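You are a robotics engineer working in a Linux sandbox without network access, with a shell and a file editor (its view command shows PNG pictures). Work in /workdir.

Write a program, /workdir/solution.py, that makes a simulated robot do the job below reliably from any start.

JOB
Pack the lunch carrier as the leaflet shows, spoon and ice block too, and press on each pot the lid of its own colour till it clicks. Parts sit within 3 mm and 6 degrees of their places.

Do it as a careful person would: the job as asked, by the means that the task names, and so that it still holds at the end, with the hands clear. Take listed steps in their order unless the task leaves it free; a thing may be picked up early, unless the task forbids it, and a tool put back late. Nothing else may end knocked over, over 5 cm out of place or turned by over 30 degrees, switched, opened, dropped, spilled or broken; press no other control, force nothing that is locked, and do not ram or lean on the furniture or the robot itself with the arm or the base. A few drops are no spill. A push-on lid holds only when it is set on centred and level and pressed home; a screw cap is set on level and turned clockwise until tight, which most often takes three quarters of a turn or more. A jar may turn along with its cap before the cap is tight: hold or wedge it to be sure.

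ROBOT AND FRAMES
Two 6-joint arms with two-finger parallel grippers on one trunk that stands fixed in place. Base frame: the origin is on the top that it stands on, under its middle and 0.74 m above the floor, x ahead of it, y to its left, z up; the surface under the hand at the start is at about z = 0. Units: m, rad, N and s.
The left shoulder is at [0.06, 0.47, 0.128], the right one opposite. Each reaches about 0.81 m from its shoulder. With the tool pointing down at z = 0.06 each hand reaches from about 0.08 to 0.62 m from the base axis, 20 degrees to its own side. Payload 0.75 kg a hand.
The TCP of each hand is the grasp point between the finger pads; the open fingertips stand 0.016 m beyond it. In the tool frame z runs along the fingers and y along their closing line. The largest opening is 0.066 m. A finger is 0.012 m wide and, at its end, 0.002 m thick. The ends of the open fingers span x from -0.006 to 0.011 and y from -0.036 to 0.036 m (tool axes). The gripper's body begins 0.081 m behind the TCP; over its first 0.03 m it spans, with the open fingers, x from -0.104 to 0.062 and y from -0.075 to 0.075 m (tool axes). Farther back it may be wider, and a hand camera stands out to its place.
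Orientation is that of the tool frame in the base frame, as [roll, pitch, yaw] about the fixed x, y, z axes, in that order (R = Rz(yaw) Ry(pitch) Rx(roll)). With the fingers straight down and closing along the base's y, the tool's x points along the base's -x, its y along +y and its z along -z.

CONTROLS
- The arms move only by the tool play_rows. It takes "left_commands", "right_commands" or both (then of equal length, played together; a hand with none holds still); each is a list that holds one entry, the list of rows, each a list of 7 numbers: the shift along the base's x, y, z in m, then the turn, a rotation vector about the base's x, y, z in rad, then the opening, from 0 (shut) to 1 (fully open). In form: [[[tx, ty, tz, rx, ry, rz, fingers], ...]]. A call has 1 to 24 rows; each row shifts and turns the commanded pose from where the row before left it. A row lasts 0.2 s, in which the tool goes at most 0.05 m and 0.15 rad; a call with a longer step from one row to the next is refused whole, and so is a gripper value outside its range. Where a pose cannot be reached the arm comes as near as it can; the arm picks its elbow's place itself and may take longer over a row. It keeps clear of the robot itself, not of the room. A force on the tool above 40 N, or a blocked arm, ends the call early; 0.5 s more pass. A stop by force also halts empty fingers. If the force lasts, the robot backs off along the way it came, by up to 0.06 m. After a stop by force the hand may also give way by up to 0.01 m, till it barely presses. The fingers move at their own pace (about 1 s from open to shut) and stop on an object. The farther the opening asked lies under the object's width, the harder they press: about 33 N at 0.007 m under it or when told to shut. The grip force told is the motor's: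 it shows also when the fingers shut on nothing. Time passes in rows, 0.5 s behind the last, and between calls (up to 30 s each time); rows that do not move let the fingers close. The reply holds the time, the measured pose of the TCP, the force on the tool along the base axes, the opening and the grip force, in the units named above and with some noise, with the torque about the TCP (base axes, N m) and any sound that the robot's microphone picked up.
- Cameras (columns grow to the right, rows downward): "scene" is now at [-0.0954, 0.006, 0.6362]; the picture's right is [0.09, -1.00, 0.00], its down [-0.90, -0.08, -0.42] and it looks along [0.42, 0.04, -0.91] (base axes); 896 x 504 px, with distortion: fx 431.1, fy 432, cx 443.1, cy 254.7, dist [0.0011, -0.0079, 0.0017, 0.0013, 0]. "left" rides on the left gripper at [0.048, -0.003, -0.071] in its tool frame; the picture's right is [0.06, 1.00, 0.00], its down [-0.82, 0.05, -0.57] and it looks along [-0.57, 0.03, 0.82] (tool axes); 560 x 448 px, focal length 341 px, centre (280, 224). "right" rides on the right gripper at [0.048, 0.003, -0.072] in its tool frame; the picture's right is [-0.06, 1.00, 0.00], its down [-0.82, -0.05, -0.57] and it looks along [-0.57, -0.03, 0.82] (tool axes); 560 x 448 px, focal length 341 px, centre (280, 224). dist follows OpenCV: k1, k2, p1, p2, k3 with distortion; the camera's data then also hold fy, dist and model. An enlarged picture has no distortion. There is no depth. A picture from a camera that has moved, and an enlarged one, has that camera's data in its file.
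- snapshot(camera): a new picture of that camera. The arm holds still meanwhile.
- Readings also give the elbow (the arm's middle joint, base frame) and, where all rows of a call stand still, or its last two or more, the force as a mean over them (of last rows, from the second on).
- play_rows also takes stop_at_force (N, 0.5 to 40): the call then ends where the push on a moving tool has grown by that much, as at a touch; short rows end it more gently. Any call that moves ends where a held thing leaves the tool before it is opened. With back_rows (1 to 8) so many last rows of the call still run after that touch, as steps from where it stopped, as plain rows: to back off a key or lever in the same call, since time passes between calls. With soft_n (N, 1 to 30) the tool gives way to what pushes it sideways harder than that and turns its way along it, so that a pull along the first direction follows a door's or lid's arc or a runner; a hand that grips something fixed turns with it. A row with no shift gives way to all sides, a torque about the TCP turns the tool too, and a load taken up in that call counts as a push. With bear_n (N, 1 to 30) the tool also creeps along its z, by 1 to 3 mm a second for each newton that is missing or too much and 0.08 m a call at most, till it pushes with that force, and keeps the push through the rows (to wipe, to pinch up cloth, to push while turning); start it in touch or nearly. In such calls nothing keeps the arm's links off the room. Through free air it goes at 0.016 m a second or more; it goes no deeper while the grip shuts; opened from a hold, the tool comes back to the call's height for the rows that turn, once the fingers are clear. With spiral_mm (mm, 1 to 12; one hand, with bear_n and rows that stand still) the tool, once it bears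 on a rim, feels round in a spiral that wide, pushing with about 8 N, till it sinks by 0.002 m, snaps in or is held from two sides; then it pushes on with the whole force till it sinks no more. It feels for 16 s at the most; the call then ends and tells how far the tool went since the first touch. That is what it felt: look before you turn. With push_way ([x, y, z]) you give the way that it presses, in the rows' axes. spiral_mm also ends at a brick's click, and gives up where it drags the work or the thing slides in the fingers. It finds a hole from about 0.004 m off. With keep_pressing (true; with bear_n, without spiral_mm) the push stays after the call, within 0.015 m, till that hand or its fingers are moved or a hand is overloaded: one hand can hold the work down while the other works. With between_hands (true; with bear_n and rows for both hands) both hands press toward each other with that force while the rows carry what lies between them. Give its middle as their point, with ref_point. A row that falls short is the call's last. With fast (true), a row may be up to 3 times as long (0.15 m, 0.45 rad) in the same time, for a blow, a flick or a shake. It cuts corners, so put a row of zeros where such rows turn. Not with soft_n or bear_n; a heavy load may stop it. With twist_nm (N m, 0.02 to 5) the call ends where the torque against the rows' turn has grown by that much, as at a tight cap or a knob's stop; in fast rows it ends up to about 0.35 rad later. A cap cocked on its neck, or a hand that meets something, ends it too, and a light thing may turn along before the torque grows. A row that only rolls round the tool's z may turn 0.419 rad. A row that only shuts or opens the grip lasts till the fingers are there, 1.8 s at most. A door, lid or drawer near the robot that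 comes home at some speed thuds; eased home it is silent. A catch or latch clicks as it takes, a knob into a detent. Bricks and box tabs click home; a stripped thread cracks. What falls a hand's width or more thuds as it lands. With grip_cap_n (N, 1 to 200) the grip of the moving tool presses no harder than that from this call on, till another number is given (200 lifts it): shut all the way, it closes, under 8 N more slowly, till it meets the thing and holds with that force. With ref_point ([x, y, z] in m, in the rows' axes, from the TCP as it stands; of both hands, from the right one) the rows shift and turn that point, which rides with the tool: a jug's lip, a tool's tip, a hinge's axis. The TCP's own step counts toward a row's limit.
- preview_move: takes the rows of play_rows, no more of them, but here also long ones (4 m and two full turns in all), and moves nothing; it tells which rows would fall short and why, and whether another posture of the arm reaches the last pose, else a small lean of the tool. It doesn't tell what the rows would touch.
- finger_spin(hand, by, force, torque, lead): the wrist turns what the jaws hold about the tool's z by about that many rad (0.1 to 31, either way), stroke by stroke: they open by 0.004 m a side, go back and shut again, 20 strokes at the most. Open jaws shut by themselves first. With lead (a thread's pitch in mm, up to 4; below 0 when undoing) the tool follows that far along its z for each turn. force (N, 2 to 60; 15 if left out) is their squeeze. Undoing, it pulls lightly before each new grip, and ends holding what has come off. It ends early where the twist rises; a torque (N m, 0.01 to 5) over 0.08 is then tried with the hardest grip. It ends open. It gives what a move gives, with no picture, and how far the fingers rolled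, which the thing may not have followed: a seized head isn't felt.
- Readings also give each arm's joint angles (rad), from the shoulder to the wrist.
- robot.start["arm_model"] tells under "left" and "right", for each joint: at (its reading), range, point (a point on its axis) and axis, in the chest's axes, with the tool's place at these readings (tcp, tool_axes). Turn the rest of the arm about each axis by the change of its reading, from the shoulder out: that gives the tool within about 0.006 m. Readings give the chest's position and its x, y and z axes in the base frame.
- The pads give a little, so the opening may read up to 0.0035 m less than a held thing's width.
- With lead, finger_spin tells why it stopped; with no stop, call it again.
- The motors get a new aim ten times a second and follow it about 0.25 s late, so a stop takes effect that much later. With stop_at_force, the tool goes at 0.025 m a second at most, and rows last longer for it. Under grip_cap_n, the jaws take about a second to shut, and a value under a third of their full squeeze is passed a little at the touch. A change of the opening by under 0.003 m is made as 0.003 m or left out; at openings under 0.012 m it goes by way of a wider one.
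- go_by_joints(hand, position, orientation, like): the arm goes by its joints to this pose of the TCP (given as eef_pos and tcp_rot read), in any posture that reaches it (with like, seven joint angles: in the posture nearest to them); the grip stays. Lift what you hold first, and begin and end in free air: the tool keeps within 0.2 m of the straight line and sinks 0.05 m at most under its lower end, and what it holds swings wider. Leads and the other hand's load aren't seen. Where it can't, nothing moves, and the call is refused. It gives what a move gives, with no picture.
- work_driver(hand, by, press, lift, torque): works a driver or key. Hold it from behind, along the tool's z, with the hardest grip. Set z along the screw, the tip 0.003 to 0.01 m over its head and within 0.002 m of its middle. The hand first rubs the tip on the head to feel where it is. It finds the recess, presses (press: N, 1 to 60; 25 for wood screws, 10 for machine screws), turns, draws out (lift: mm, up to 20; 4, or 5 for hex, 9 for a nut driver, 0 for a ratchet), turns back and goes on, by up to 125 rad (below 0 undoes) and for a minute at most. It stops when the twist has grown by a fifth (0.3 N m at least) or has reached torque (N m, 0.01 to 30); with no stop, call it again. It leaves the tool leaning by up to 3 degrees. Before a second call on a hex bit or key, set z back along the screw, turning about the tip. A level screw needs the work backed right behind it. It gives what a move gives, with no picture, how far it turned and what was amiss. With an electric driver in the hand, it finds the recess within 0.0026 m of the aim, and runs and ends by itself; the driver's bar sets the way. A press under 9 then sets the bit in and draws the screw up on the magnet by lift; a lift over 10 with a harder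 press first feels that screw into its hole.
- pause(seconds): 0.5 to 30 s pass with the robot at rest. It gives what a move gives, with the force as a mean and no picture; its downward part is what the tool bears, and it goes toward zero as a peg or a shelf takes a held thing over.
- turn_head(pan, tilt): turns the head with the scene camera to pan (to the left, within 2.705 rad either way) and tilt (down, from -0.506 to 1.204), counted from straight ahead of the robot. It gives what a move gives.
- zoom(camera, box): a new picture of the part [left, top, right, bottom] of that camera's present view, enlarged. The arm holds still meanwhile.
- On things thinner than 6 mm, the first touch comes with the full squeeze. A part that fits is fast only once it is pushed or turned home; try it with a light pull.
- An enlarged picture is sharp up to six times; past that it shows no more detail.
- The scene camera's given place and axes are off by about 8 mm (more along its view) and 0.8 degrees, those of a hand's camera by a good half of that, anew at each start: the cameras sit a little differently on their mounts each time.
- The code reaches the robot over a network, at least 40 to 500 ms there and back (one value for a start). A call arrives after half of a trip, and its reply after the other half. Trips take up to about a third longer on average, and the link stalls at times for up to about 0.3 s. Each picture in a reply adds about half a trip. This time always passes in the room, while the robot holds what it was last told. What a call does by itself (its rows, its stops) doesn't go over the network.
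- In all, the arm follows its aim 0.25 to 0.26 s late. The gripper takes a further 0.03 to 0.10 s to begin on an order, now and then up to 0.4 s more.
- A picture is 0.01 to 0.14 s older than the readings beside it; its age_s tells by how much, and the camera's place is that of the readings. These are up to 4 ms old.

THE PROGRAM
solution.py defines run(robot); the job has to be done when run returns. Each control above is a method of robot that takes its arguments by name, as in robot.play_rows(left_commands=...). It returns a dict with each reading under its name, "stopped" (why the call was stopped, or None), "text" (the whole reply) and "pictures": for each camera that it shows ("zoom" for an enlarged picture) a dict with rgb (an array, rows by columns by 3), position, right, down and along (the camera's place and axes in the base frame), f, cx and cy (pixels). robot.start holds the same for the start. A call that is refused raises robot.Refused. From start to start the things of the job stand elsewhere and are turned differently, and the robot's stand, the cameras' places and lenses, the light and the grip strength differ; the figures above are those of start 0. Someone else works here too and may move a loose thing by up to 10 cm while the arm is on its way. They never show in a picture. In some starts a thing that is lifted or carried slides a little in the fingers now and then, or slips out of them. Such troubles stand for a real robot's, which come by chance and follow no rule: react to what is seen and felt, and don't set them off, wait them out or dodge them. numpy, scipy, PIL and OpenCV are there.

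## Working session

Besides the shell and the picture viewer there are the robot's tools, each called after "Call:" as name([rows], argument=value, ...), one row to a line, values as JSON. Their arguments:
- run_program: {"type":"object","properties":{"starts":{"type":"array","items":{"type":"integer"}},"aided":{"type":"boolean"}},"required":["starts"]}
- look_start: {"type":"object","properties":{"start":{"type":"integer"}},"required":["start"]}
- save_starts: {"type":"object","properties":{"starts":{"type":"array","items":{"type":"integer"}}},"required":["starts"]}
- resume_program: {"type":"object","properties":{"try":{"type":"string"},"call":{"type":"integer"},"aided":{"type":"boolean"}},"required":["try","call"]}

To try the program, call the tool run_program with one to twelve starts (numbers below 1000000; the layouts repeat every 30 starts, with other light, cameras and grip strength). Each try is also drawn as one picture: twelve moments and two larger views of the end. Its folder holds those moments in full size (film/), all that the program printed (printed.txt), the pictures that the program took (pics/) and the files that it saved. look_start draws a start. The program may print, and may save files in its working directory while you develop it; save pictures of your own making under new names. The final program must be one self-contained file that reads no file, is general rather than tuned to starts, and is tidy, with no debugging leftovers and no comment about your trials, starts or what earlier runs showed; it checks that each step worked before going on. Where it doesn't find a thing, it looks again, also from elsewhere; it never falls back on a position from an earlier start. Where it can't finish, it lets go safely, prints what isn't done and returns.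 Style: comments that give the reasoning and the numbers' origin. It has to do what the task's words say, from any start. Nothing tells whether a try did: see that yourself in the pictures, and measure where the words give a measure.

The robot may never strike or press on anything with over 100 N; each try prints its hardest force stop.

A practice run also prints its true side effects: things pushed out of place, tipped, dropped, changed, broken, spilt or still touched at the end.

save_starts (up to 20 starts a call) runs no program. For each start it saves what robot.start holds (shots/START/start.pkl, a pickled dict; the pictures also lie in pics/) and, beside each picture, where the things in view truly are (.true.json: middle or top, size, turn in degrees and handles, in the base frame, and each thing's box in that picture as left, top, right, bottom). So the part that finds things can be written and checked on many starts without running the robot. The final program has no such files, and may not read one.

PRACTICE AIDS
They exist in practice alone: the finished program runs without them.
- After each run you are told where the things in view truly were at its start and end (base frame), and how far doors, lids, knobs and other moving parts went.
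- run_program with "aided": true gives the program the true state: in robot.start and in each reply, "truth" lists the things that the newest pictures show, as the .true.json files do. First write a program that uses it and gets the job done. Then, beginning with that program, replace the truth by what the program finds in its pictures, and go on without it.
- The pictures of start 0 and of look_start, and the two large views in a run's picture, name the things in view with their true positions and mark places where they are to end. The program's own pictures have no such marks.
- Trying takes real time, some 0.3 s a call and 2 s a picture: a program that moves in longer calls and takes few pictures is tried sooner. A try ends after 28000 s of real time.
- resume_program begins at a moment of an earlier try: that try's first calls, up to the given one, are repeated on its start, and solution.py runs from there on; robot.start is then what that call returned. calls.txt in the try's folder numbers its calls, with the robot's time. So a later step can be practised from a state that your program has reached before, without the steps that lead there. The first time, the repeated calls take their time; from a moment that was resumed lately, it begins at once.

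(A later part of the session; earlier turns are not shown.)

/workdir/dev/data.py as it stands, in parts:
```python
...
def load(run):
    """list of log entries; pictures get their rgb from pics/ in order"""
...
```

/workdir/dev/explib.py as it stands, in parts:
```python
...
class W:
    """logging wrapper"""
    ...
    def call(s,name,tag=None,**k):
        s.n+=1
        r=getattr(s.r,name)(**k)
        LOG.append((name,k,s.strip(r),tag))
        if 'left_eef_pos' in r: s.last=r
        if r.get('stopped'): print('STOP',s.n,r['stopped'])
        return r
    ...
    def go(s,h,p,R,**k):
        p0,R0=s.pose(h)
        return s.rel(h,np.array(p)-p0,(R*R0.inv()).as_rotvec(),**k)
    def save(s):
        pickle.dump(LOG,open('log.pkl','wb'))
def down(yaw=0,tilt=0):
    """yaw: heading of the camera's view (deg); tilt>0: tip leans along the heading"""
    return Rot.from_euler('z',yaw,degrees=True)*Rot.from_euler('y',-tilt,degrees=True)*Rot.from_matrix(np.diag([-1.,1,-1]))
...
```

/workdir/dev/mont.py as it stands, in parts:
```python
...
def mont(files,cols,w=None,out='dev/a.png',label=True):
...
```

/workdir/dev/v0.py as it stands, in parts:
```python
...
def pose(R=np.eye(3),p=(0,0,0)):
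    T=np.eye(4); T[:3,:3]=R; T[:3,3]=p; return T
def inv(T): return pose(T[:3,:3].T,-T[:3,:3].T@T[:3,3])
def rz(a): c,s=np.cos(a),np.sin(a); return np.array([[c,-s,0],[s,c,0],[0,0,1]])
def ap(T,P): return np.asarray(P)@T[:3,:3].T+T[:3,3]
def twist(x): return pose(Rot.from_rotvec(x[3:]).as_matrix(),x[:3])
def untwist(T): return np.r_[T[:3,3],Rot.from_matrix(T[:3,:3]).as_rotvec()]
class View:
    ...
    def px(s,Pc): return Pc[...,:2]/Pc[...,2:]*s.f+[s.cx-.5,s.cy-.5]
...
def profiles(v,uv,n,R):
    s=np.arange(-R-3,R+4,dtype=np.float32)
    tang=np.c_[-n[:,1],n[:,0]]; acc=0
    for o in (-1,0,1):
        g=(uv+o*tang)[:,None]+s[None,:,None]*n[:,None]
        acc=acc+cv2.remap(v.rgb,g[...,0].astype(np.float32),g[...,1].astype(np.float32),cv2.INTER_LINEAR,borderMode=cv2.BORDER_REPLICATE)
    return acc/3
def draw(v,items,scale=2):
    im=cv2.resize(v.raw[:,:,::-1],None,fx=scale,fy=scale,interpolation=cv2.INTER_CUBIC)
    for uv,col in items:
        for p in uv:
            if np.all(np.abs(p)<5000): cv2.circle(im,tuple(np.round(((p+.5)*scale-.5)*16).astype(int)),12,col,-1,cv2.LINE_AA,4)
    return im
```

```bash
cd /workdir; cat > dev/kin.py <<'E'
import numpy as np
from scipy.spatial.transform import Rotation as Rot
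from v0 import pose,inv,ap,rz,twist,untwist
def ry(a): c,s=np.cos(a),np.sin(a); return np.array([[c,0,s],[0,1,0],[-s,0,c]])
UP=np.hypot(.3,.06); BEND=np.arctan2(.06,.3); FORE=.3; HAND=.1997
def fk(side,q):
    """q: azimuth, shoulder, elbow, roll, pitch, spin (own signs); R = Rz(q0) Ry(q1+q2) Rz(q3) Ry(q4) Rz(q5)"""
    S=np.array([.06,.47*side,.128]); R0=rz(q[0]); E=S+R0@ry(q[1]+BEND)[:,2]*UP
    R2=R0@ry(q[1]+q[2]); Wp=E+R2[:,2]*FORE; R3=R2@rz(q[3]); R=R3@ry(q[4])@rz(q[5])
    ax=[(np.array([0,0,1.]),S),(R0[:,1],S),(R0[:,1],E),(R2[:,2],Wp),(R3[:,1],Wp),(R[:,2],Wp)]
    return pose(R,Wp+R[:,2]*HAND),ax
def ik(side,T):
    S=np.array([.06,.47*side,.128]); d=T[:3,3]-T[:3,2]*HAND-S; r=np.hypot(d[0],d[1]); L=np.linalg.norm(d)
    az=np.arctan2(d[1],d[0]); lean=np.arctan2(r,d[2])
    a=np.arccos(np.clip((UP**2+L*L-FORE**2)/(2*UP*L),-1,1)); b=np.arccos(np.clip((FORE**2+L*L-UP**2)/(2*FORE*L),-1,1))
    q1=lean-a-BEND; q2=lean+b-q1
    M=(rz(az)@ry(q1+q2)).T@T[:3,:3]
    return np.array([az,q1,q2,np.arctan2(M[1,2],M[0,2]),np.arccos(np.clip(M[2,2],-1,1)),np.arctan2(M[2,1],-M[2,0])])
def readT(r,h): return pose(Rot.from_euler('xyz',r[h+'_tcp_rot']).as_matrix(),r[h+'_eef_pos'])
E
cat > dev/fr0.py <<'E'
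import sys; sys.path.insert(0,'/workdir/dev')
from kin import *; import pickle
np.set_printoptions(precision=1,suppress=True,linewidth=200)
L=pickle.load(open(f'/workdir/runs/{sys.argv[1]}/log.pkl','rb')); h=sys.argv[2]; side=1 if h=='left' else -1
C=readT(L[0][2],h); qp=ik(side,C); print(np.round(qp,3).tolist(),L[0][2][h+'_joint angles'])
for name,k,r,tag in L[1:]:
    if name=='play_rows' and h+'_commands' in k:
        for row in k[h+'_commands'][0]:
            C=pose(Rot.from_rotvec(row[3:6]).as_matrix()@C[:3,:3],C[:3,3]+row[:3])
        T=readT(r,h); q=ik(side,T); qc=ik(side,C)
        print(np.round(q,2).tolist(),'moved',np.round((q-qp)*1e3).astype(int),'lag',(qc-q)*1e3,(C[:3,3]-T[:3,3])*1e3,r[h+'_contact_force']); qp=q
E
python3 dev/fr0.py 005_start0 left | head -18; python3 dev/fr0.py 006_start4 right | head -24
```

```text
[-1.077, 0.462, 0.799, 0.0, 1.896, -1.071] [1.077, 0.464, 0.0, 0.796, 0.0, 1.897, 1.072]
[-0.35, -0.33, 1.83, -0.01, 1.65, -0.35] moved [ 723 -794 1031   -8 -249  717] lag [ -5.6  -5.7  17.2   7.9 -13.9  -5.3] [-0.9  0.5 -3.7] [4.1, -1.9, 1.4]
[-1.2, 0.62, 0.75, 0.0, 1.77, -1.2] moved [ -842   953 -1081    11   125  -843] lag [  2.3  15.2 -21.7   4.2  11.5   3.2] [ 2.5 -0.9 -1.5] [-3.3, 7.9, -3.3]
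[-1.15, 0.44, 1.34, 0.01, 1.38, -1.16] moved [  44 -179  592    2 -393   38] lag [  3.9  -4.6 -17.8  -0.8   8.1   9.7] [ 2.8 -2.1  7.4] [3.4, -7.7, 0.7]
[-1.09, 0.48, 1.35, -0.0, 1.29, -1.09] moved [ 61  37   5  -7 -84  72] lag [  0.5  20.2 -18.7  -0.1   6.6   2.4] [ 1.6 -2.6 -4.4] [-0.3, -0.6, 3.0]
[-1.06, 0.38, 1.32, -0.01, 1.47, -0.28] moved [ 28 -95 -28  -6 178 807] lag [ -3.9  -9.2 -20.3  13.5   3.    0.4] [ 2.7 -3.  10.2] [0.7, -1.3, -2.4]
[-0.96, 0.45, 1.12, -0.03, 1.56, 0.61] moved [ 100   67 -196  -19   88  893] lag [ -5.7  -0.5   6.2  15.2 -25.   -4.1] [ 2.3 -2.9 -1.6] [-2.5, 3.4, -0.6]
[-0.91, 0.38, 1.54, -0.18, 1.05, 0.74] moved [  51  -74  415 -156 -511  126] lag [ -4.  -22.1  11.4  13.8 -34.  -10.5] [ 3.1 -2.4  8. ] [5.0, -5.8, 0.4]
[-1.06, 0.83, 0.62, 0.13, 1.9, 0.55] moved [-151  454 -921  312  846 -192] lag [ -7.7   0.2   4.4  23.9 -18.1  -5.8] [ 2.  -2.3 -1.3] [-5.7, 9.4, -3.3]
[-0.93, 0.56, 1.02, -0.0, 1.59, 1.42] moved [ 136 -271  404 -129 -307  873] lag [  0.  -40.3  34.2   5.1 -47.8   6.5] [ 1.8 -0.7 10.1] [5.5, -8.1, 2.1]
[-0.95, 0.62, 0.97, -0.02, 1.55, 2.11] moved [-22  64 -49 -23 -44 688] lag [  2.2 -15.2  28.6  -6.2 -54.4  10.8] [ 2.8 -4.  -0.4] [-3.7, 6.4, -1.3]
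[-1.12, 0.35, 1.52, -0.15, 1.0, 0.51] moved [ -175  -272   548  -126  -547 -1592] lag [ -8.7 -17.8   3.4  24.  -25.8 -19.8] [ 1.6 -3.5  8.7] [2.9, -7.3, -0.5]
[-1.14, 0.93, 0.29, -0.2, 2.02, -1.16] moved [  -14   581 -1226   -51  1026 -1674] lag [  6.5  49.5 -94.6 -26.4  60.8 -64.4] [ 1.9 -3.8  2.5] [-1.2, 2.7, -0.2]
[-1.2, 0.73, 0.72, 0.01, 1.72, -1.99] moved [ -67 -199  424  208 -301 -831] lag [ 10.6   3.7 -55.4 -31.5  18.2 -43. ] [ 1.4 -4.9 14.4] [1.0, -1.2, -1.7]
[-1.15, 0.67, 0.92, 0.03, 1.56, -2.72] moved [  52  -64  209   23 -164 -729] lag [ 13.6 -29.8   5.3 -30.4 -31.2 -37.4] [ 3.2 -4.2 14.3] [5.3, -9.9, 0.7]
[-1.17, 0.67, 0.61, -0.04, 1.87, -1.2] moved [ -20    4 -316  -73  316 1524] lag [   6.2   93.7 -182.2  -17.1  103.5  -45.9] [ 2.6 -5.1  2.5] [-3.7, 8.6, -3.2]
[-1.17, 0.67, 0.61, -0.04, 1.87, -1.19] moved [-1  0  1  2 -1  1] lag [   7.6   94.2 -183.   -19.1  104.6  -47.1] [ 2.9 -4.9  2.5] [-1.8, 6.0, -1.9]
[-1.17, 0.67, 0.61, -0.04, 1.87, -1.19] moved [ 0  1 -2 -1  0  0] lag [   7.3   93.7 -180.7  -18.3  104.6  -47. ] [ 2.8 -4.6  2.1] [-3.3, 8.7, -3.3]
[0.871, 0.061, 1.424, -0.001, 1.672, 0.867] [0.871, 0.063, 0.0, 1.422, 0.0, 1.672, 0.866]
[0.21, -0.36, 1.86, 0.01, 1.64, 0.22] moved [-662 -423  435    8  -27 -652] lag [ -3.6 -13.5  18.5  -7.9  -5.3  -9.8] [-3.3 -3.2 -2.2] [3.7, 0.3, 1.4]
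[1.35, 0.34, 1.58, 0.01, 1.23, -0.14] moved [1144  705 -281   -2 -419 -351] lag [  6.9  -1.8  -0.1 -13.7  -8.9  11. ] [-0.   1.9  0.8] [-1.5, -5.6, -1.3]
[1.35, 0.38, 1.6, 0.01, 1.15, -0.14] moved [ -2  37  20   0 -76  -6] lag [  8.1   8.4   3.5 -20.3  -9.2  22.9] [ 0.1  0.2 -4.7] [0.0, 0.4, 3.1]
[1.37, 0.56, 1.24, -0.01, 1.37, 1.46] moved [  20  180 -361  -13  216 1602] lag [ -4.5  14.2 -32.    9.6  15.1  -0.4] [1.3 4.7 2.2] [-0.9, -7.4, -1.6]
[1.37, 0.58, 1.26, -0.0, 1.29, 1.46] moved [  1  23  25   5 -75   0] lag [ -8.5  14.3 -17.7  11.3   6.6  -5.9] [ 2.6  2.2 -2.1] [0.4, 1.8, 1.5]
[1.43, 0.37, 1.57, -0.18, 1.21, 1.58] moved [  54 -208  307 -175  -78  119] lag [ -5.9 -15.6  -8.3   2.    4.8  -5.1] [2.6 1.7 9.2] [0.6, 6.8, -0.7]
[1.43, 0.37, 1.63, -0.2, 1.13, 1.59] moved [  0  -2  63 -20 -85  14] lag [ -1.7  -3.8 -17.7   6.1   9.2   1. ] [0.4 3.9 6.4] [0.3, 5.7, 0.8]
[1.31, 0.36, 1.52, 0.01, 1.27, 0.61] moved [-118  -16 -108  211  146 -979] lag [ -0.   -0.5 -32.8  -1.7  17.3   2.2] [1.9 5.7 9.6] [-1.0, -1.2, -2.6]
[1.31, 0.36, 1.56, 0.01, 1.19, 0.61] moved [  0   5  40  -7 -83  -6] lag [  3.6  21.4 -20.9  -8.5   8.7   8.6] [ 0.9  3.5 -3.7] [1.1, 1.1, 1.4]
[1.24, 0.61, 1.15, -0.01, 1.4, 1.32] moved [ -64  250 -419  -17  205  717] lag [ -7.6  19.1 -42.   10.4  23.5   2.1] [3.4 4.2 2.5] [-2.6, -7.7, -0.8]
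[1.23, 0.63, 1.18, -0.0, 1.33, 1.33] moved [-10  22  35   9 -71   5] lag [ -5.5  13.3 -24.6  12.2  14.   -4.2] [1.4 2.7 0.3] [0.8, 2.9, 2.0]
[1.18, 0.37, 1.56, 0.01, 1.25, -0.3] moved [  -51  -263   376    15   -76 -1626] lag [  8.7 -16.6  -5.2 -17.1  -1.8  11.3] [0.4 2.6 8.7] [2.4, 5.6, -0.8]
[1.19, 0.37, 1.63, 0.0, 1.14, -0.3] moved [   6   -2   77  -13 -110   -2] lag [ 10.8 -11.4  -9.6 -18.8  -2.4  20.6] [0.4 4.5 7.7] [2.5, 5.6, -0.2]
[1.15, 1.03, 0.33, -0.09, 2.01, -0.37] moved [  -44   658 -1303   -94   873   -72] lag [   3.7   58.9 -133.4  -22.7   67.7   -8.9] [3.3 4.1 5.7] [-3.1, -7.4, -0.3]
[1.14, 1.07, 0.35, -0.09, 1.98, -0.37] moved [ -4  44  19   0 -37   4] lag [  3.3  37.4 -88.3 -21.5  36.3  -5.5] [3.  2.3 3.7] [-3.8, -7.7, -0.6]
[1.33, 0.39, 1.52, 0.02, 1.26, -1.71] moved [  192  -685  1172   109  -714 -1346] lag [  7.8 -39.7  31.3  -5.5 -39.7   1.9] [-2.3  0.7  8.8] [2.5, 7.7, -1.1]
[1.35, 0.38, 1.61, 0.01, 1.15, -1.71] moved [  19   -4   85   -6 -111   -1] lag [  6.8 -30.8  27.4 -16.9 -42.2  14.2] [0.3 1.5 6.2] [2.6, 6.2, 0.0]
[1.1, 0.02, 1.89, -0.02, 1.29, 0.76] moved [-252 -366  280  -28  137 2476] lag [ 1.7 -6.8 -3.   1.2  7.  13.9] [-1.  -0.1  3.2] [2.1, 5.3, 0.0]
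[1.09, 0.06, 2.07, 0.0, 1.0, 0.77] moved [  -9   42  185   22 -291    8] lag [ 1.9 21.3 -7.7 -2.9 -0.6  4.2] [ 0.5  1.4 -5.2] [0.6, 0.0, 2.0]
[1.09, -0.02, 1.96, 0.0, 1.22, 0.77] moved [  -1  -82 -114   -1  223    2] lag [  2.8  -0.2 -24.3  -2.1  10.5   2.2] [1.9 4.9 6.9] [-0.3, 0.3, -3.2]
[1.07, -0.01, 1.91, 0.04, 1.26, -0.84] moved [  -18    10   -48    33    41 -1614] lag [ 12.    4.9  -7.3 -21.4 -13.4  18.8] [2.2 4.2 0.3] [-2.4, -4.3, -0.2]
[1.09, 0.08, 2.05, -0.0, 1.0, -0.81] moved [  15   96  145  -39 -260   29] lag [ 15.9  11.6   2.9 -22.5 -23.8  28.5] [-0.2  3.4 -4.6] [0.5, 2.0, 2.4]
[1.09, -0.0, 1.94, -0.0, 1.23, -0.81] moved [  -1  -81 -116    1  225   -2] lag [ 16.8 -12.1  -9.9 -20.6 -15.8  23.9] [1.2 6.4 6.9] [0.0, 0.4, -3.4]
```

```bash
cd /workdir; (cat dev/explib.py dev/v0.py; grep -v "^from v0" dev/kin.py) > solution.py; cat >> solution.py <<'E'
def run(robot):
    w=W(robot)
    for h,side,P in (('left',1,[0.3,0.05,0.14]),('right',-1,[0.25,-0.25,0.14])):
        w.go(h,P,down(-90*side),still=3)
        def dq(d,n=1,still=2,tag=None):
            T=readT(w.last,h); q=ik(side,T); T2=fk(side,q+d)[0]
            rv=Rot.from_matrix(T2[:3,:3]@T[:3,:3].T).as_rotvec(); dp=T2[:3,3]-T[:3,3]
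            rows=[[*map(float,dp/n),*map(float,rv/n),1.0]]*n+[[0,0,0,0,0,0,1.0]]*still
            w.call('play_rows',tag=('dq',h,d,n,still),**{h+'_commands':[rows]})
        u=np.array([1,1,-1,1,1,1.])
        dq(u*.05,3)
        for i in range(10): dq(-u*.005)
        w.call('pause',seconds=3,tag=('dq',h,u*0,0,15))
        for i in range(5): dq(u*.01,still=0)
        w.call('pause',seconds=1,tag=('dq',h,u*0,0,5))
        for a,n in ((-.06,1),(.06,1),(-.06,6),(.06,6),(-.04,2),(.04,2)): dq(u*a,n)
        w.call('pause',seconds=10,tag=('dq',h,u*0,0,50))
        w.go(h,[0.3,0.38*side,0.25],down(0))
    w.save()
E
cat > dev/fr1.py <<'E'
import sys; sys.path.insert(0,'/workdir/dev')
from kin import *; import pickle
np.set_printoptions(precision=1,suppress=True,linewidth=200)
L=pickle.load(open(f'/workdir/runs/{sys.argv[1]}/log.pkl','rb')); prev=None; lag=0; hp=None
for name,k,r,tag in L:
    if tag and tag[1] in sys.argv[2:]:
        h=tag[1]; side=1 if h=='left' else -1
        if h!=hp: lag=0
        hp=h
        q=ik(side,readT(r,h)); m=q-ik(side,readT(prev,h)); lag=lag+tag[2]-m
        J=np.array([np.r_[np.cross(a,np.array(r[h+'_eef_pos'])-p),a] for a,p in fk(side,q)[1]]).T
        tau=-J.T@np.r_[r[h+'_contact_force'],r[h+'_ft_torque']]
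        print(h[0],int(tag[2][0]*1e3),tag[3:],'mv',m*1e3,'lag',np.round(lag*1e3).astype(int),'tau',np.round(tau*100).astype(int))
    prev=r
E
```

```text
(no output)
```

Call:
run_program(starts=[4])

```text
start 4: the program ran to its end; ended at 106 s after 54 calls; force stops 0; side effects: none; picture: runs/007_start4/film.png
truly, at the start (base frame, m): lunch carrier middle [0.239, 0.016, 0.014], turned -95.0 degrees; carrot pot middle [0.309, 0.261, 0.022], turned 28.0 degrees; pea pot middle [0.449, 0.346, 0.022], turned -15.0 degrees; plum pot middle [0.045, 0.101, 0.022], turned 167.0 degrees; mango pot middle [0.069, 0.242, 0.022], turned 104.0 degrees; beetroot pot middle [0.443, 0.067, 0.022], turned -148.0 degrees; ice block middle [0.393, 0.236, 0.032], turned 140.0 degrees; feeding spoon middle [0.542, -0.298, 0.006], turned 10.0 degrees; orange pot lid middle [0.309, -0.187, 0.007], turned 57.0 degrees; green pot lid middle [0.215, -0.171, 0.007], turned 109.0 degrees; purple pot lid middle [0.253, -0.289, 0.007], turned 48.0 degrees; yellow pot lid middle [0.035, -0.191, 0.007], turned -76.0 degrees; red pot lid middle [0.377, -0.282, 0.007], turned -49.0 degrees; leaflet middle [0.601, 0.031, 0.133], turned -92.0 degrees
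truly, at the end (base frame, m): lunch carrier middle [0.239, 0.016, 0.014], turned -95.0 degrees; carrot pot middle [0.309, 0.261, 0.022], turned 28.0 degrees; pea pot middle [0.449, 0.346, 0.022], turned -15.0 degrees; plum pot middle [0.045, 0.101, 0.022], turned 167.0 degrees; mango pot middle [0.069, 0.242, 0.022], turned 104.0 degrees; beetroot pot middle [0.443, 0.067, 0.022], turned -148.0 degrees; ice block middle [0.393, 0.236, 0.032], turned 140.0 degrees; feeding spoon middle [0.542, -0.298, 0.006], turned 10.0 degrees; orange pot lid middle [0.309, -0.187, 0.007], turned 57.0 degrees; green pot lid middle [0.215, -0.171, 0.007], turned 109.0 degrees; purple pot lid middle [0.253, -0.289, 0.007], turned 48.0 degrees; yellow pot lid middle [0.035, -0.191, 0.007], turned -76.0 degrees; red pot lid middle [0.377, -0.282, 0.007], turned -49.0 degrees
```

```bash
cd /workdir; python3 dev/fr1.py $(ls runs | tail -1) left right
```

```text
l 50 (3, 2) mv [ 47.1  50.9 -52.   42.3  44.6  52.5] lag [ 3 -1  2  8  5 -3] tau [ -52   -9 -160  -12 -124    0]
l -5 (1, 2) mv [-1.3  1.1 -2.1 -0.1  1.1 -1.3] lag [-1 -7  9  3 -1 -6] tau [  2  11 -24  -6 -32   2]
l -5 (1, 2) mv [-7.6  0.2  2.5 -2.4 -7.3 -7.5] lag [  2 -12  12   0   2  -4] tau [  7  47 113  -4  66  -1]
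l -5 (1, 2) mv [-6.2  0.2  6.8 -2.9 -5.2 -6.2] lag [  3 -17  10  -2   2  -3] tau [-29  44 152 -19  95   0]
l -5 (1, 2) mv [-7.2 -1.4  8.3 -6.7 -7.5 -5.9] lag [  5 -21   7   0   4  -2] tau [ 39  51 204   8 136   1]
l -5 (1, 2) mv [-3.2  0.3 -0.8 -4.2  1.8 -3.9] lag [  3 -26  12  -1  -2  -3] tau [-12 -12  99 -14  96  -2]
l -5 (1, 2) mv [ -3.   -1.7   9.2  -2.6 -15.4  -1.7] lag [  1 -29   8  -3   8  -6] tau [ -1  51 231  -3 160   1]
l -5 (1, 2) mv [ -3.   -5.    2.4  -9.   -1.6 -10.2] lag [ -1 -30  11   1   5  -1] tau [  2   1 243  -3 196  -4]
l -5 (1, 2) mv [-8.2 -1.   0.9 -0.4  0.  -8.2] lag [  3 -34  15  -4  -1   2] tau [  4 -36  97  -2 103  -2]
l -5 (1, 2) mv [-1.2 -5.4  2.2 -9.  -1.9 -0.3] lag [ -1 -33  18   0  -4  -2] tau [-23  10 202 -20 157  -2]
l -5 (1, 2) mv [ -8.6  -7.4  11.4  -1.3 -11.6  -8.2] lag [  2 -31  11  -4   3   1] tau [-21  17 192 -16 146   0]
l 0 (0, 15) mv [ 0.4 -2.6  1.5 -1.  -0.7  0.6] lag [  2 -28  10  -3   4   0] tau [-21  22 157 -16 114   0]
l 10 (1, 0) mv [ 7.4 -0.3  0.4  2.  -1.   7.3] lag [  5 -18  -1   5  15   3] tau [  9 -42  54   7  75   1]
l 10 (1, 0) mv [12.   0.6 -7.   9.3 11.6  9. ] lag [ 3 -8 -4  6 13  4] tau [  32  -67 -159   19  -91    1]
l 10 (1, 0) mv [ 7.4 -0.3 -6.4 12.   8.  14.4] lag [ 5  2 -7  4 15  0] tau [  23  -56 -178   16 -110    0]
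l 10 (1, 0) mv [ 11.4  10.4 -13.6   6.3  16.    9.8] lag [ 4  1 -4  8  9  0] tau [   0  -82 -185   11 -107    3]
l 10 (1, 0) mv [ 7.   9.5 -8.6 13.7  7.   4.2] lag [ 7  2 -5  4 12  6] tau [  29  -16 -144   20 -108   -1]
l 0 (0, 5) mv [ 0.3  0.4 -0.7  0.   0.3  0.3] lag [ 6  2 -4  4 12  5] tau [  28  -40 -141   19  -95   -2]
l -60 (1, 2) mv [-59.3 -35.   59.2 -56.8 -59.4 -53.8] lag [  6 -23  -4   1  11  -1] tau [ -3 -29 178  -5 155  -1]
l 60 (1, 2) mv [ 62.7  28.4 -45.1  52.4  52.3  54.3] lag [  3   8 -18   8  19   5] tau [  -1  -43 -184    7 -122    0]
l -60 (6, 2) mv [-58.  -23.3  34.6 -52.2 -46.8 -47.7] lag [  1 -29   7   1   6  -7] tau [ 41  -1 221  13 177  -2]
l 60 (6, 2) mv [ 55.5  26.5 -34.7  54.9  41.9  50. ] lag [  5   5 -18   6  24   3] tau [ -24  -77 -191   -3 -116   -1]
l -40 (2, 2) mv [-38.7  -7.5  24.8 -35.3 -30.6 -35.8] lag [  4 -28  -3   1  14  -2] tau [ 37  14 146  13 118   4]
l 40 (2, 2) mv [ 41.1  14.6 -37.2  33.2  39.6  38.4] lag [ 3 -2 -6  8 15  0] tau [  -3  -97 -205    3 -115    1]
l 0 (0, 50) mv [ 0.4  2.4 -3.7  0.   1.3  0.4] lag [ 3 -5 -2  8 14 -1] tau [  9   7 -56  11 -47   3]
r 50 (3, 2) mv [ 49.   30.3 -38.   45.9  44.7  47.1] lag [  1  20 -12   4   5   3] tau [ -15  -31 -168    1  -77    2]
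r -5 (1, 2) mv [-1.9  0.  -0.7 -0.1  0.8 -1.8] lag [-2 15 -6 -1 -1  0] tau [   6  -16 -101   11  -40   -1]
r -5 (1, 2) mv [-1.4  0.7 -1.2 -5.3 -5.9 -1.2] lag [-6  9  0  0  0 -4] tau [-17   9  64 -22  21  -2]
r -5 (1, 2) mv [-6.4  0.4  1.  -0.2 -1.1 -4.4] lag [-4  4  4 -5 -3 -5] tau [-19   8  68 -23  27  -4]
r -5 (1, 2) mv [ -2.2  -4.3   7.6  -5.3 -11.3  -0.3] lag [-7  3  1 -5  3 -9] tau [-20 -12 149 -26  90  -3]
r -5 (1, 2) mv [ -5.6  -0.9   1.3 -12.3  -0.4  -5.9] lag [-6 -1  5  2 -2 -8] tau [ -1  -5 141 -11  82  -5]
r -5 (1, 2) mv [-10.5  -3.2   1.9   1.3  -2.  -11. ] lag [-1 -3  8 -4 -5 -2] tau [ -2   2 168  -6  94   1]
r -5 (1, 2) mv [ -1.3  -8.2  11.1  -6.8 -12.2  -0.7] lag [-5  0  2 -2  2 -7] tau [ -5  13 166  -9  87   1]
r -5 (1, 2) mv [ -6.5  -6.3   5.   -4.1  -6.5 -12.4] lag [-3  1  2 -3  4  1] tau [-17  15 163 -22  83  -3]
r -5 (1, 2) mv [-6.7 -2.1  3.6 -0.2 -1.3 -6.7] lag [-1 -1  4 -8  0  2] tau [-20 -12 109 -25  74  -5]
r -5 (1, 2) mv [ -5.6 -10.    7.2  -9.   -7.2  -4. ] lag [-1  4  1 -4  2  1] tau [  1 -13  85  -1  64   0]
r 0 (0, 15) mv [-0.2 -0.9  1.7  0.  -0.7 -0.2] lag [-1  4  0 -4  3  2] tau [  7  -7 103   1  72   3]
r 10 (1, 0) mv [10.3  0.2 -0.8  3.   7.9 11.5] lag [ -1  14 -10   3   5   0] tau [ -4 -15 -79   8 -28   3]
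r 10 (1, 0) mv [ 8.4  4.8 -2.1 11.3  3.3 11.1] lag [  1  19 -17   2  12  -1] tau [   8  -39 -190   17  -88    2]
r 10 (1, 0) mv [ 15.   11.5 -16.1   4.6  16.6  13.3] lag [ -4  18 -11   7   5  -4] tau [  -6  -19 -124   12  -54    4]
r 10 (1, 0) mv [ 6.   8.3 -7.8 11.5  8.1  3. ] lag [  0  20 -14   6   7   3] tau [ -10  -21 -149    7  -72    2]
r 10 (1, 0) mv [  8.5  15.2 -13.5  10.1  12.1  15.2] lag [  1  14 -10   6   5  -2] tau [   9  -52 -168   15  -62    2]
r 0 (0, 5) mv [-0.3  0.3 -1.3  2.9  0.7 -1.1] lag [ 1 14 -9  3  4 -1] tau [-22  10 -41  -5 -35   1]
r -60 (1, 2) mv [-53.8 -48.9  54.4 -55.  -58.7 -60.4] lag [-5  3 -3 -2  3 -1] tau [-29 -30 103 -27  73  -4]
r 60 (1, 2) mv [ 61.5  40.8 -47.2  51.7  54.1  64.7] lag [ -6  22 -16   6   9  -6] tau [ -1 -20 -94   7 -34   1]
r -60 (6, 2) mv [-61.9 -43.8  43.6 -52.7 -52.3 -63.9] lag [-4  6  1 -1  1 -2] tau [ 20  14 125   4  74  -1]
r 60 (6, 2) mv [ 59.1  41.8 -41.3  56.8  50.3  61.6] lag [ -3  24 -18   2  11  -3] tau [   2  -24 -157   12  -82    2]
r -40 (2, 2) mv [-41.7 -17.7  20.9 -34.  -30.2 -43.8] lag [-2  2  1 -4  1  0] tau [ -2 -22 104  -6  68   1]
r 40 (2, 2) mv [ 41.1  23.6 -22.5  31.8  31.8  44. ] lag [ -3  18 -16   4   9  -4] tau [ -16   -2 -126    3  -70    2]
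r 0 (0, 50) mv [-0.3  2.1 -5.8  1.2  2.1 -0.6] lag [ -2  16 -11   3   7  -3] tau [-17 -43 -92   2 -25   3]
```

```bash
cd /workdir; cat > dev/col0.py <<'E'
import sys; sys.path.insert(0,'/workdir/dev')
from v0 import *; import pickle,json,collections
S=collections.defaultdict(list)
for s in range(40):
    d=pickle.load(open(f'shots/{s}/start.pkl','rb'))
    for c in ('scene','left','right'):
        im=d['pictures'][c]['rgb']; hsv=cv2.cvtColor(im.astype(np.float32)/255,cv2.COLOR_RGB2HSV)
        for t in json.load(open(f'shots/{s}/pics/000_{c}.true.json'))['things']:
            l,tp,r,b=t['box']
            if l<0 or tp<0 or r>=im.shape[1] or b>=im.shape[0] or t['name'] in('leaflet','feeding spoon'): continue
            u,v=(l+r)//2,(tp+b)//2
            if 'pot' in t['name'] and 'lid' not in t['name'] or 'ice' in t['name']: v+=(-3 if c=='scene' else 3)
            k=2 if 'carrier' not in t['name'] else 15
            x=np.median(hsv[v-k:v+k+1,u-k:u+k+1].reshape(-1,3),0)
            if x[2]<.2 or (x[1]<.3 and 'carrier' not in t['name']): continue
            if x[0]>330: x[0]-=360
            S[t['name']].append(x)
        if c=='scene':
            v=View(d['pictures'][c]); g=np.array([[x,y,0] for x in np.linspace(.1,.45,30) for y in (-.33,-.2,.2,.33)]); uv=v.px(ap(inv(v.T),g)).astype(int)
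            uv=uv[(uv>0).all(1)&(uv<[896,504]).all(1)]; x=hsv[uv[:,1],uv[:,0]]; x=x[x[:,2]>.2]; m=np.median(x,0); S['table'].append(m)
            x=x[(np.abs(x[:,0]-m[0])<8)&(x[:,1]<m[1]+.13)]; S['table hi'].append(np.percentile(x,97,axis=0))
np.set_printoptions(precision=2,suppress=True,linewidth=200)
for k,x in S.items():
    x=np.array(x); print(f'{k:16s}',len(x),*[np.percentile(x[:,i],[2,10,50,90,98]) for i in range(3)])
E
python3 dev/col0.py
```

```text
Traceback (most recent call last):
  File "/workdir/dev/col0.py", line 9, in <module>
    l,tp,r,b=t['box']
             ~^^^^^^^
KeyError: 'box'
```

```bash
cd /workdir; sed -i "s/l,tp,r,b=t\['box'\]/l,tp,r,b=t.get('box',[-1]*4)/" dev/col0.py; python3 dev/col0.py
```

```text
lunch carrier    82 [nan nan nan nan nan] [nan nan nan nan nan] [nan nan nan nan nan]
carrot pot       49 [25.08 25.66 26.77 27.99 28.65] [0.77 0.79 0.82 0.84 0.84] [0.59 0.65 0.74 0.88 0.93]
pea pot          46 [34.49 87.89 93.19 95.79 97.02] [0.51 0.62 0.64 0.66 0.68] [0.3  0.4  0.51 0.59 0.68]
plum pot         53 [266.78 269.24 275.17 283.42 287.04] [0.45 0.47 0.5  0.52 0.53] [0.38 0.42 0.47 0.6  0.73]
mango pot        59 [41.43 44.79 47.83 50.46 51.43] [0.47 0.79 0.83 0.85 0.87] [0.56 0.66 0.72 0.85 1.  ]
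beetroot pot     62 [-2.41 -1.76 -1.04  1.06  7.14] [0.4  0.71 0.74 0.76 0.78] [0.36 0.49 0.57 0.73 0.77]
ice block        54 [203.92 205.41 206.87 208.2  208.54] [0.42 0.58 0.66 0.68 0.7 ] [0.39 0.46 0.58 0.69 0.82]
orange pot lid   63 [24.34 25.5  26.59 28.17 29.02] [0.77 0.79 0.81 0.84 0.84] [0.5  0.6  0.72 0.85 1.  ]
green pot lid    48 [86.55 89.13 93.48 95.67 98.  ] [0.61 0.61 0.65 0.66 0.67] [0.35 0.44 0.5  0.62 0.73]
purple pot lid   62 [264.69 267.19 272.88 282.34 284.44] [0.45 0.47 0.5  0.52 0.53] [0.37 0.4  0.48 0.6  0.71]
yellow pot lid   52 [43.73 45.27 47.45 49.98 50.8 ] [0.79 0.8  0.83 0.86 0.88] [0.56 0.66 0.76 0.87 1.  ]
red pot lid      67 [nan nan nan nan nan] [nan nan nan nan nan] [nan nan nan nan nan]
table            40 [27.66 28.59 30.49 32.25 32.62] [0.46 0.49 0.52 0.56 0.58] [0.41 0.43 0.49 0.6  0.69]
table hi         40 [29.29 30.78 32.78 34.64 35.2 ] [0.52 0.53 0.57 0.62 0.64] [0.49 0.51 0.58 0.69 0.79]
numpy/_core/fromnumeric.py:3860: RuntimeWarning: Mean of empty slice.
  return _methods._mean(a, axis=axis, dtype=dtype,
numpy/_core/_methods.py:136: RuntimeWarning: invalid value encountered in divide
  ret = um.true_divide(
```

```bash
cd /workdir; cat > dev/kin1.py <<'E'
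import sys; sys.path.insert(0,'/workdir/dev')
from kin import *; import pickle
from scipy.optimize import least_squares
par,V=pickle.load(open('/workdir/dev/car1.pkl','rb'))
np.set_printoptions(precision=2,suppress=True,linewidth=200)
for h in ('left','right'):
    Cs=[]
    for s in range(40):
        d=pickle.load(open(f'/workdir/shots/{s}/start.pkl','rb')); p=d['pictures'][h]
        Cs.append(inv(readT(d,h))@pose(np.array([p['right'],p['down'],p['along']]).T,p['position']))
    Cs=np.array(Cs); print(h,'C',Cs[:,:3,3].mean(0)*1e3,Cs[:,:3,3].std(0)*1e3,np.round(Rot.from_matrix(Cs[:,:3,:3]).mean().as_rotvec(),4).tolist(),Cs[:,:3,:3].std(0).max())
    Cm=pose(Rot.from_matrix(Cs[:,:3,:3]).mean().as_matrix(),Cs[:,:3,3].mean(0))
    side=1 if h=='left' else -1
    for run in ('005_start0','005_start4'):
        W=[w for w in V if w['run']==run and w['cam']==h and w['good']>.6 and not w['zoom']]
        W=[w for w in W if abs((inv(readT(w['read'],h))@w['Tv'])[2,3]-np.median([(inv(readT(u['read'],h))@u['Tv'])[2,3] for u in W]))<.0015]
        A=np.vstack([np.c_[readT(w['read'],h)[:3,:3],np.eye(3)] for w in W]); b=np.concatenate([w['Tv'][:3,3]-readT(w['read'],h)[:3,3] for w in W])
        x=np.linalg.lstsq(A,b,rcond=None)[0]; print(run,'C+world',x*1e3,(b-A@x).std()*1e3)
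        for mode in ('read','pic','read+sag','read+shift'):
            def res(x):
                out=[]
                for w in W:
                    Tr=readT(w['read'],h) if mode!='pic' else w['Tv']@inv(Cm)
                    q=ik(side,Tr); dq=x[:6].copy()
                    if mode=='read+sag': dq[1]+=x[15]*np.sin(q[1]+.2)+x[16]*np.sin(q[1]+q[2]); dq[2]+=x[17]*np.sin(q[1]+q[2])
                    Tt=fk(side,q+dq)[0]@twist(x[6:12])
                    if mode=='read+shift': Tt[:3,3]+=x[15:18]*.1
                    M=w['Tc']@twist([x[12],x[13],0,0,0,x[14]])@inv(w['T'])@inv(Cm)
                    e=untwist(inv(Tt)@M); out.append(e/([.0004]*3+[.002]*3))
                return np.r_[np.concatenate(out),x/np.r_[[.05]*6,[.004]*3,[.008]*3,.0004,.0004,.005,.03,.03,.03]]
            s=least_squares(res,np.zeros(18)); r=s.fun[:-18].reshape(-1,6)
            print('  ',mode,'cost %.0f'%(2*s.cost),'rms',r[:,:3].std(0)*.4,'dq',np.degrees(s.x[:6]),'mnt',s.x[6:9]*1e3,np.degrees(s.x[9:12]),s.x[15:]*100)
E
python3 dev/kin1.py
```

```text
left C [ 47.23  -2.84 -70.21] [0.79 0.65 0.69] [-0.4902, -0.4619, 1.4595] 0.0012747454196707167
005_start0 C+world [ 47.77  -2.77 -71.18   1.26  -0.09  -1.15] 0.17167614244325854
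   read cost 92 rms [0.46 0.49 0.43] dq [ 0.37 -0.89  0.41 -2.41 -1.42  2.57] mnt [-3.86  3.07 -0.75] [-0.71  0.38  0.07] [0. 0. 0.]
   pic cost 86 rms [0.35 0.45 0.49] dq [ 0.27 -1.03  0.51 -2.45 -1.34  2.63] mnt [-4.39  2.99 -0.2 ] [-0.72  0.38  0.07] [0. 0. 0.]
   read+sag cost 83 rms [0.49 0.51 0.29] dq [ 0.37 -1.98  1.32 -2.4  -1.39  2.54] mnt [-3.82  3.03 -0.19] [-0.71  0.39  0.07] [ 0.59  1.34 -1.47]
   read+shift cost 53 rms [0.34 0.31 0.3 ] dq [ 0.72 -0.31 -0.31 -2.41 -1.28  2.82] mnt [-4.05  3.27 -4.46] [-0.71  0.39  0.07] [-4.85  1.46 -2.34]
005_start4 C+world [ 47.46  -2.89 -71.38   1.1    0.32  -1.13] 0.17153066811569675
   read cost 42 rms [0.2  0.21 0.27] dq [ 0.23  0.18 -0.08 -0.7   0.25  2.62] mnt [-2.93 -0.96  2.34] [0.04 0.22 0.07] [0. 0. 0.]
   pic cost 36 rms [0.21 0.18 0.34] dq [ 0.09  0.14 -0.16 -0.7   0.3   2.56] mnt [-3.17 -0.98  3.05] [0.04 0.21 0.07] [0. 0. 0.]
   read+sag cost 39 rms [0.21 0.21 0.24] dq [ 0.22  0.7  -0.66 -0.7   0.19  2.61] mnt [-2.9  -0.95  2.16] [0.05 0.23 0.07] [ 0.33 -1.17  1.19]
   read+shift cost 36 rms [0.2  0.16 0.24] dq [ 0.04  0.4  -0.35 -0.7   0.3   2.63] mnt [-2.99 -1.    1.79] [0.04 0.22 0.07] [ 1.02  2.07 -0.25]
right C [ 47.53   2.65 -71.21] [0.65 0.56 0.35] [-0.4692, -0.498, 1.5745] 0.001067479921492967
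005_start0 C+world [ 47.43   2.8  -71.8    0.12  -0.74  -0.45] 0.1579693409931781
   read cost 68 rms [0.3  0.4  0.47] dq [ 0.84 -0.72  0.54 -0.34 -2.04  1.5 ] mnt [-1.64 -5.26  3.58] [0.56 0.14 0.04] [0. 0. 0.]
   pic cost 55 rms [0.3  0.35 0.41] dq [ 0.88 -0.63  0.43 -0.3  -2.01  1.55] mnt [-1.6  -5.42  3.57] [0.56 0.11 0.04] [0. 0. 0.]
   read+sag cost 53 rms [0.34 0.43 0.25] dq [ 0.85 -1.35  0.88 -0.35 -2.02  1.53] mnt [-1.57 -5.23  4.19] [0.55 0.16 0.04] [ 0.83  0.34 -0.39]
   read+shift cost 30 rms [0.21 0.27 0.25] dq [ 0.6  -0.12 -0.17 -0.34 -1.93  1.33] mnt [-1.82 -5.34  1.25] [0.56 0.15 0.03] [-3.9  -2.37 -0.97]
005_start4 C+world [ 47.37   2.77 -71.81   0.15  -0.73  -0.48] 0.14850605089524643
   read cost 31 rms [0.31 0.22 0.17] dq [ 0.37 -0.01 -0.2  -0.32 -0.33  0.03] mnt [-0.31 -3.87 -1.5 ] [-0.2   0.18  0.  ] [0. 0. 0.]
   pic cost 29 rms [0.28 0.17 0.22] dq [ 0.41  0.09 -0.36 -0.33 -0.23 -0.01] mnt [-0.19 -4.04 -1.42] [-0.19  0.15 -0.  ] [0. 0. 0.]
   read+sag cost 31 rms [0.31 0.21 0.16] dq [ 0.37  0.14 -0.17 -0.32 -0.34  0.02] mnt [-0.32 -3.87 -1.58] [-0.2   0.17  0.  ] [-0.1  -0.17 -0.09]
   read+shift cost 27 rms [0.28 0.2  0.16] dq [-0.   -0.11 -0.2  -0.32 -0.23 -0.04] mnt [-0.29 -3.92 -2.01] [-0.2   0.18 -0.  ] [-3.07  1.71 -1.31]
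```

```bash
cd /workdir; cat > dev/fing0.py <<'E'
import sys; sys.path.insert(0,'/workdir/dev')
from kin import *; from v0 import *; import pickle; from data import load; from mont import mont
from scipy.optimize import least_squares
np.set_printoptions(precision=2,suppress=True,linewidth=200)
C0={'left':pose(Rot.from_rotvec([-0.4902,-0.4619,1.4595]).as_matrix(),[.0476,-.0028,-.0713]),'right':pose(Rot.from_rotvec([-0.4692,-0.498,1.5745]).as_matrix(),[.0474,.0028,-.0718])}
obs=[]
for s in range(40):
    d=pickle.load(open(f'/workdir/shots/{s}/start.pkl','rb'))
    for h in C0: obs.append(dict(key=(s,h),h=h,v=View(d['pictures'][h]),w=d[h+'_width']))
for run,s in (('005_start0',0),('005_start4',4)):
    P,L=load(run)
    for p in P:
        if p['cam']!='scene' and not p['zoom'] and .01<p['read'][p['cam']+'_width']<.06: obs.append(dict(key=(s,p['cam']),h=p['cam'],v=View(p),w=p['read'][p['cam']+'_width']))
# A, B, far end of outer edge, far end of inner edge (y from the pad's face)
x0=np.array([.006,.0015,.016, -.006,0,.016, .012,.014,-.014, -.016,0,-.03])
def pts(x,w):
    A,B,D,E=x.reshape(4,3); out=[];tan=[];sgn=[]
    for sd in (1,-1):
        for a,b,n in ((D,A,14),(A,B,6),(B,E,24)):
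            t=np.linspace(.12,.88,n)[:,None] if n==6 else np.linspace(.04,.96,n)[:,None]
            P=a+(b-a)*t+[0,w/2,0]; out.append(P*[1,sd,1]); tan.append(np.tile((b-a)*[1,sd,1],(n,1))); sgn+=[sd]*n
    return np.vstack(out),np.vstack(tan),np.array(sgn)
def meas(o,x,m,R):
    v=o['v']; T=inv(twist(np.r_[m[:3],0,0,0])@C0[o['h']]@twist(np.r_[0,0,0,m[3:]])); P,D,sg=pts(x,o['w']); uv=v.px(ap(T,P)); d=v.px(ap(T,P+D*.01))-uv
    n=np.c_[-d[:,1],d[:,0]]*sg[:,None]/np.linalg.norm(d,axis=1)[:,None]
    pr=profiles(v,uv,n,R); F=pr.max(2); g=(F[:,2:]-F[:,:-2])[:,1:-1]; gm=g[:,1:-1]; s=np.arange(-R,R+1)
    peak=(gm>=g[:,:-2])&(gm>=g[:,2:])&(gm>12)&(F[:,:-6]<60)
    sc=np.where(peak,np.minimum(gm,40)*np.exp(-.5*(s/R)**2),0); k=sc.argmax(1); r=np.arange(len(k))
    a,b,c=g[r,k],g[r,k+1],g[r,k+2]; off=s[k]+.5*(a-c)/np.minimum(a-2*b+c,-1e-6)
    o['ok']=(sc[r,k]>0)&(uv>2).all(1)&(uv<[558,446]).all(1); o['tg']=uv+off[:,None]*n; o['n']=n; o['uv']=uv
def res(o,x,m):
    T=inv(twist(np.r_[m[:3],0,0,0])@C0[o['h']]@twist(np.r_[0,0,0,m[3:]]))
    return ((o['tg']-o['v'].px(ap(T,pts(x,o['w'])[0])))*o['n']).sum(1)[o['ok']]
keys=sorted({o['key'] for o in obs}); M={k:np.zeros(6) for k in keys}; x=x0.copy()
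pm=np.r_[[.003]*3,[.006]*3]
for R in (45,45,30,20,12,8,5,4,3,3):
    for o in obs: meas(o,x,M[o['key']],R)
    for it in range(3):
        N=12+6*len(keys); H=np.zeros((N,N)); b=np.zeros(N); allr=[]
        for o in obs:
            m=M[o['key']]; r=res(o,x,m); allr.append(r)
            J=np.array([(res(o,x+1e-6*e[:12],m+1e-6*e[12:])-r)/1e-6 for e in np.eye(18)]).T
            w=1/(1+(r/max(.4,R/8))**2)/max(.3,R/8)**2; ix=np.r_[:12,12+6*keys.index(o['key'])+np.arange(6)]
            H[np.ix_(ix,ix)]+=(J.T*w)@J; b[ix]-=(J.T*w)@r
        pr=np.r_[np.array([.003,.003,.003,.003,.003,.003,.01,.01,.0001,.01,.01,.0001]),np.tile(pm,len(keys))]; cur=np.r_[x-x0,np.concatenate([M[k] for k in keys])]
        dx=np.linalg.solve(H+np.diag(1/pr**2),b-cur/pr**2); x+=dx[:12]
        for i,k in enumerate(keys): M[k]+=dx[12+6*i:][:6]
    allr=np.concatenate(allr); print(R,len(allr),np.median(np.abs(allr)),x*1e3)
Ms=np.array([M[k] for k in keys]); print('std',Ms.std(0)*1e3,'max',np.abs(Ms).max(0)*1e3, 'mean L',Ms[::2].mean(0)*1e3,'R',Ms[1::2].mean(0)*1e3)
for k in ((0,'left'),(4,'left'),(0,'right'),(4,'right')): print(k,M[k]*1e3)
print(sorted([int((np.abs(res(o,x,M[o['key']]))<.7).sum()) for o in obs]))
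mont([draw(o['v'],[(o['uv'],(0,0,255))],1) for o in (obs[5],obs[81],obs[82])],3)
E
python3 dev/fing0.py
```

```text
45 7917 0.5071113928208009 [  8.46   0.05  17.48  -3.5    0.61  13.54  12.94  18.77 -14.01 -18.81   4.52 -29.99]
45 7976 0.3473993963676629 [  8.32  -0.02  17.77  -1.78  -0.03  16.18  14.45  15.14 -14.   -18.48   4.6  -30.  ]
30 7996 0.21202447337348423 [  8.31   0.22  17.6   -1.59  -0.1   16.78  14.31  15.66 -14.   -18.6    4.65 -30.  ]
20 7971 0.144703257786314 [  8.33   0.25  17.7   -1.6   -0.09  16.83  14.39  15.5  -14.   -18.65   4.68 -30.  ]
12 7903 0.10180719458585272 [  8.39   0.24  17.72  -1.6   -0.09  16.91  14.44  15.47 -14.   -18.71   4.7  -30.  ]
8 7866 0.0811361693146498 [  8.44   0.23  17.69  -1.58  -0.09  16.91  14.46  15.45 -14.   -18.75   4.73 -30.  ]
5 7801 0.06623999841459813 [  8.47   0.21  17.65  -1.56  -0.1   16.89  14.48  15.41 -14.   -18.8    4.75 -30.  ]
4 7774 0.0626049021134254 [  8.49   0.21  17.61  -1.55  -0.11  16.86  14.49  15.37 -14.   -18.81   4.76 -30.  ]
3 7745 0.05956903125210751 [  8.5    0.2   17.6   -1.54  -0.11  16.85  14.5   15.33 -14.   -18.82   4.77 -30.  ]
3 7746 0.05950636132782294 [  8.5    0.21  17.58  -1.54  -0.11  16.83  14.5   15.31 -14.   -18.82   4.77 -30.  ]
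std [3.4  2.8  4.61 4.29 6.81 5.24] max [ 8.12  8.22 11.5   9.24 15.05 15.69] mean L [-0.23 -0.95 -0.58  0.49  5.72 -0.25] R [ 0.06 -0.09  0.52 -0.99 -3.89  1.22]
(0, 'left') [-4.4   2.15 -2.76  3.41 12.73 10.85]
(4, 'left') [-3.4  -1.46  3.9   2.89  3.17 -1.36]
(0, 'right') [ -1.35  -4.37   2.84  -0.75 -12.26  -5.48]
(4, 'right') [ 0.   -4.07 -0.61  0.65 -0.86  2.59]
[49, 59, 59, 63, 63, 64, 68, 69, 71, 73, 74, 75, 77, 78, 78, 79, 79, 80, 80, 80, 81, 81, 81, 82, 82, 82, 83, 83, 83, 83, 83, 84, 84, 84, 84, 84, 84, 84, 84, 85, 85, 85, 85, 85, 85, 85, 85, 86, 86, 86, 86, 86, 86, 86, 86, 86, 86, 86, 86, 86, 87, 87, 87, 87, 87, 87, 87, 87, 87, 87, 87, 87, 87, 87, 87, 87, 87, 87, 87, 87, 87, 88, 88, 88, 88, 88, 88, 88, 88, 88, 88, 88]
```

View /workdir/dev/a.png

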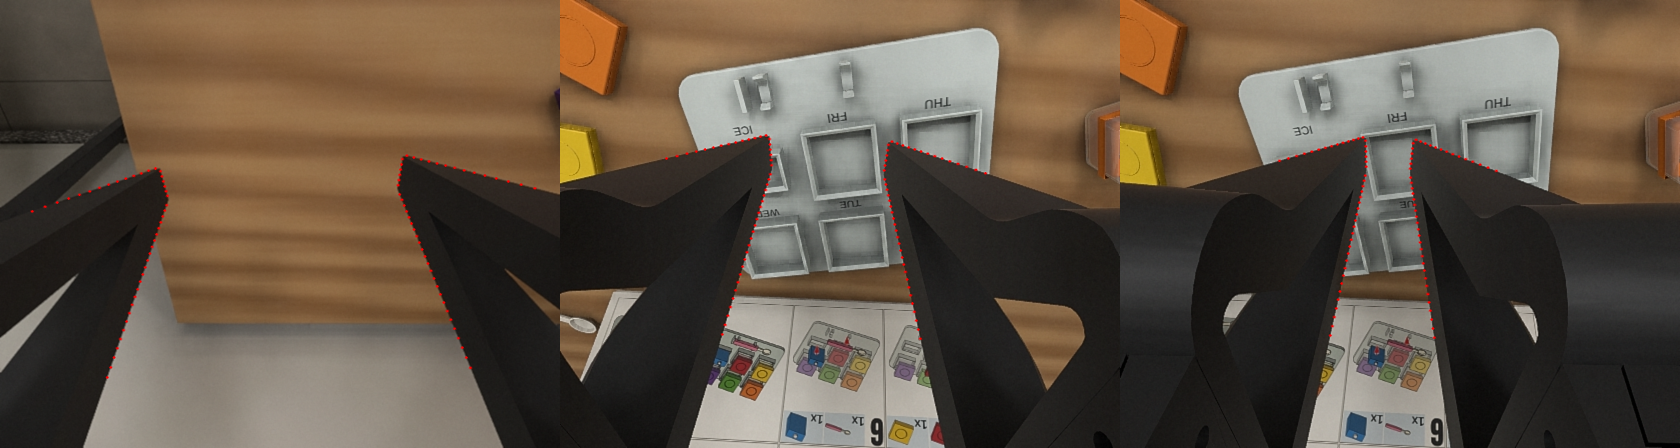

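```bash
cd /workdir; cat > dev/pot0.py <<'E'
import sys; sys.path.insert(0,'/workdir/dev')
from v0 import *; from data import load; from mont import mont
P,L=load('006_start4'); ims=[]
def crop(im,u,v,h): 
    im=cv2.copyMakeBorder(im,200,200,200,200,0); return cv2.resize(im[200+v-h:200+v+h,200+u-h:200+u+h,::-1],(400,400),interpolation=cv2.INTER_CUBIC)
c=[crop(P[26]['rgb'],290,125,100),crop(P[26]['rgb'],292,367,70),crop(P[30]['rgb'],115,165,90),crop(P[29]['rgb'],140,315,70)]
S=[cv2.applyColorMap(cv2.cvtColor(i,cv2.COLOR_BGR2HSV)[...,1],cv2.COLORMAP_TURBO) for i in c]
mont(c+S,4)
E
python3 dev/pot0.py
```

```text
(no output)
```

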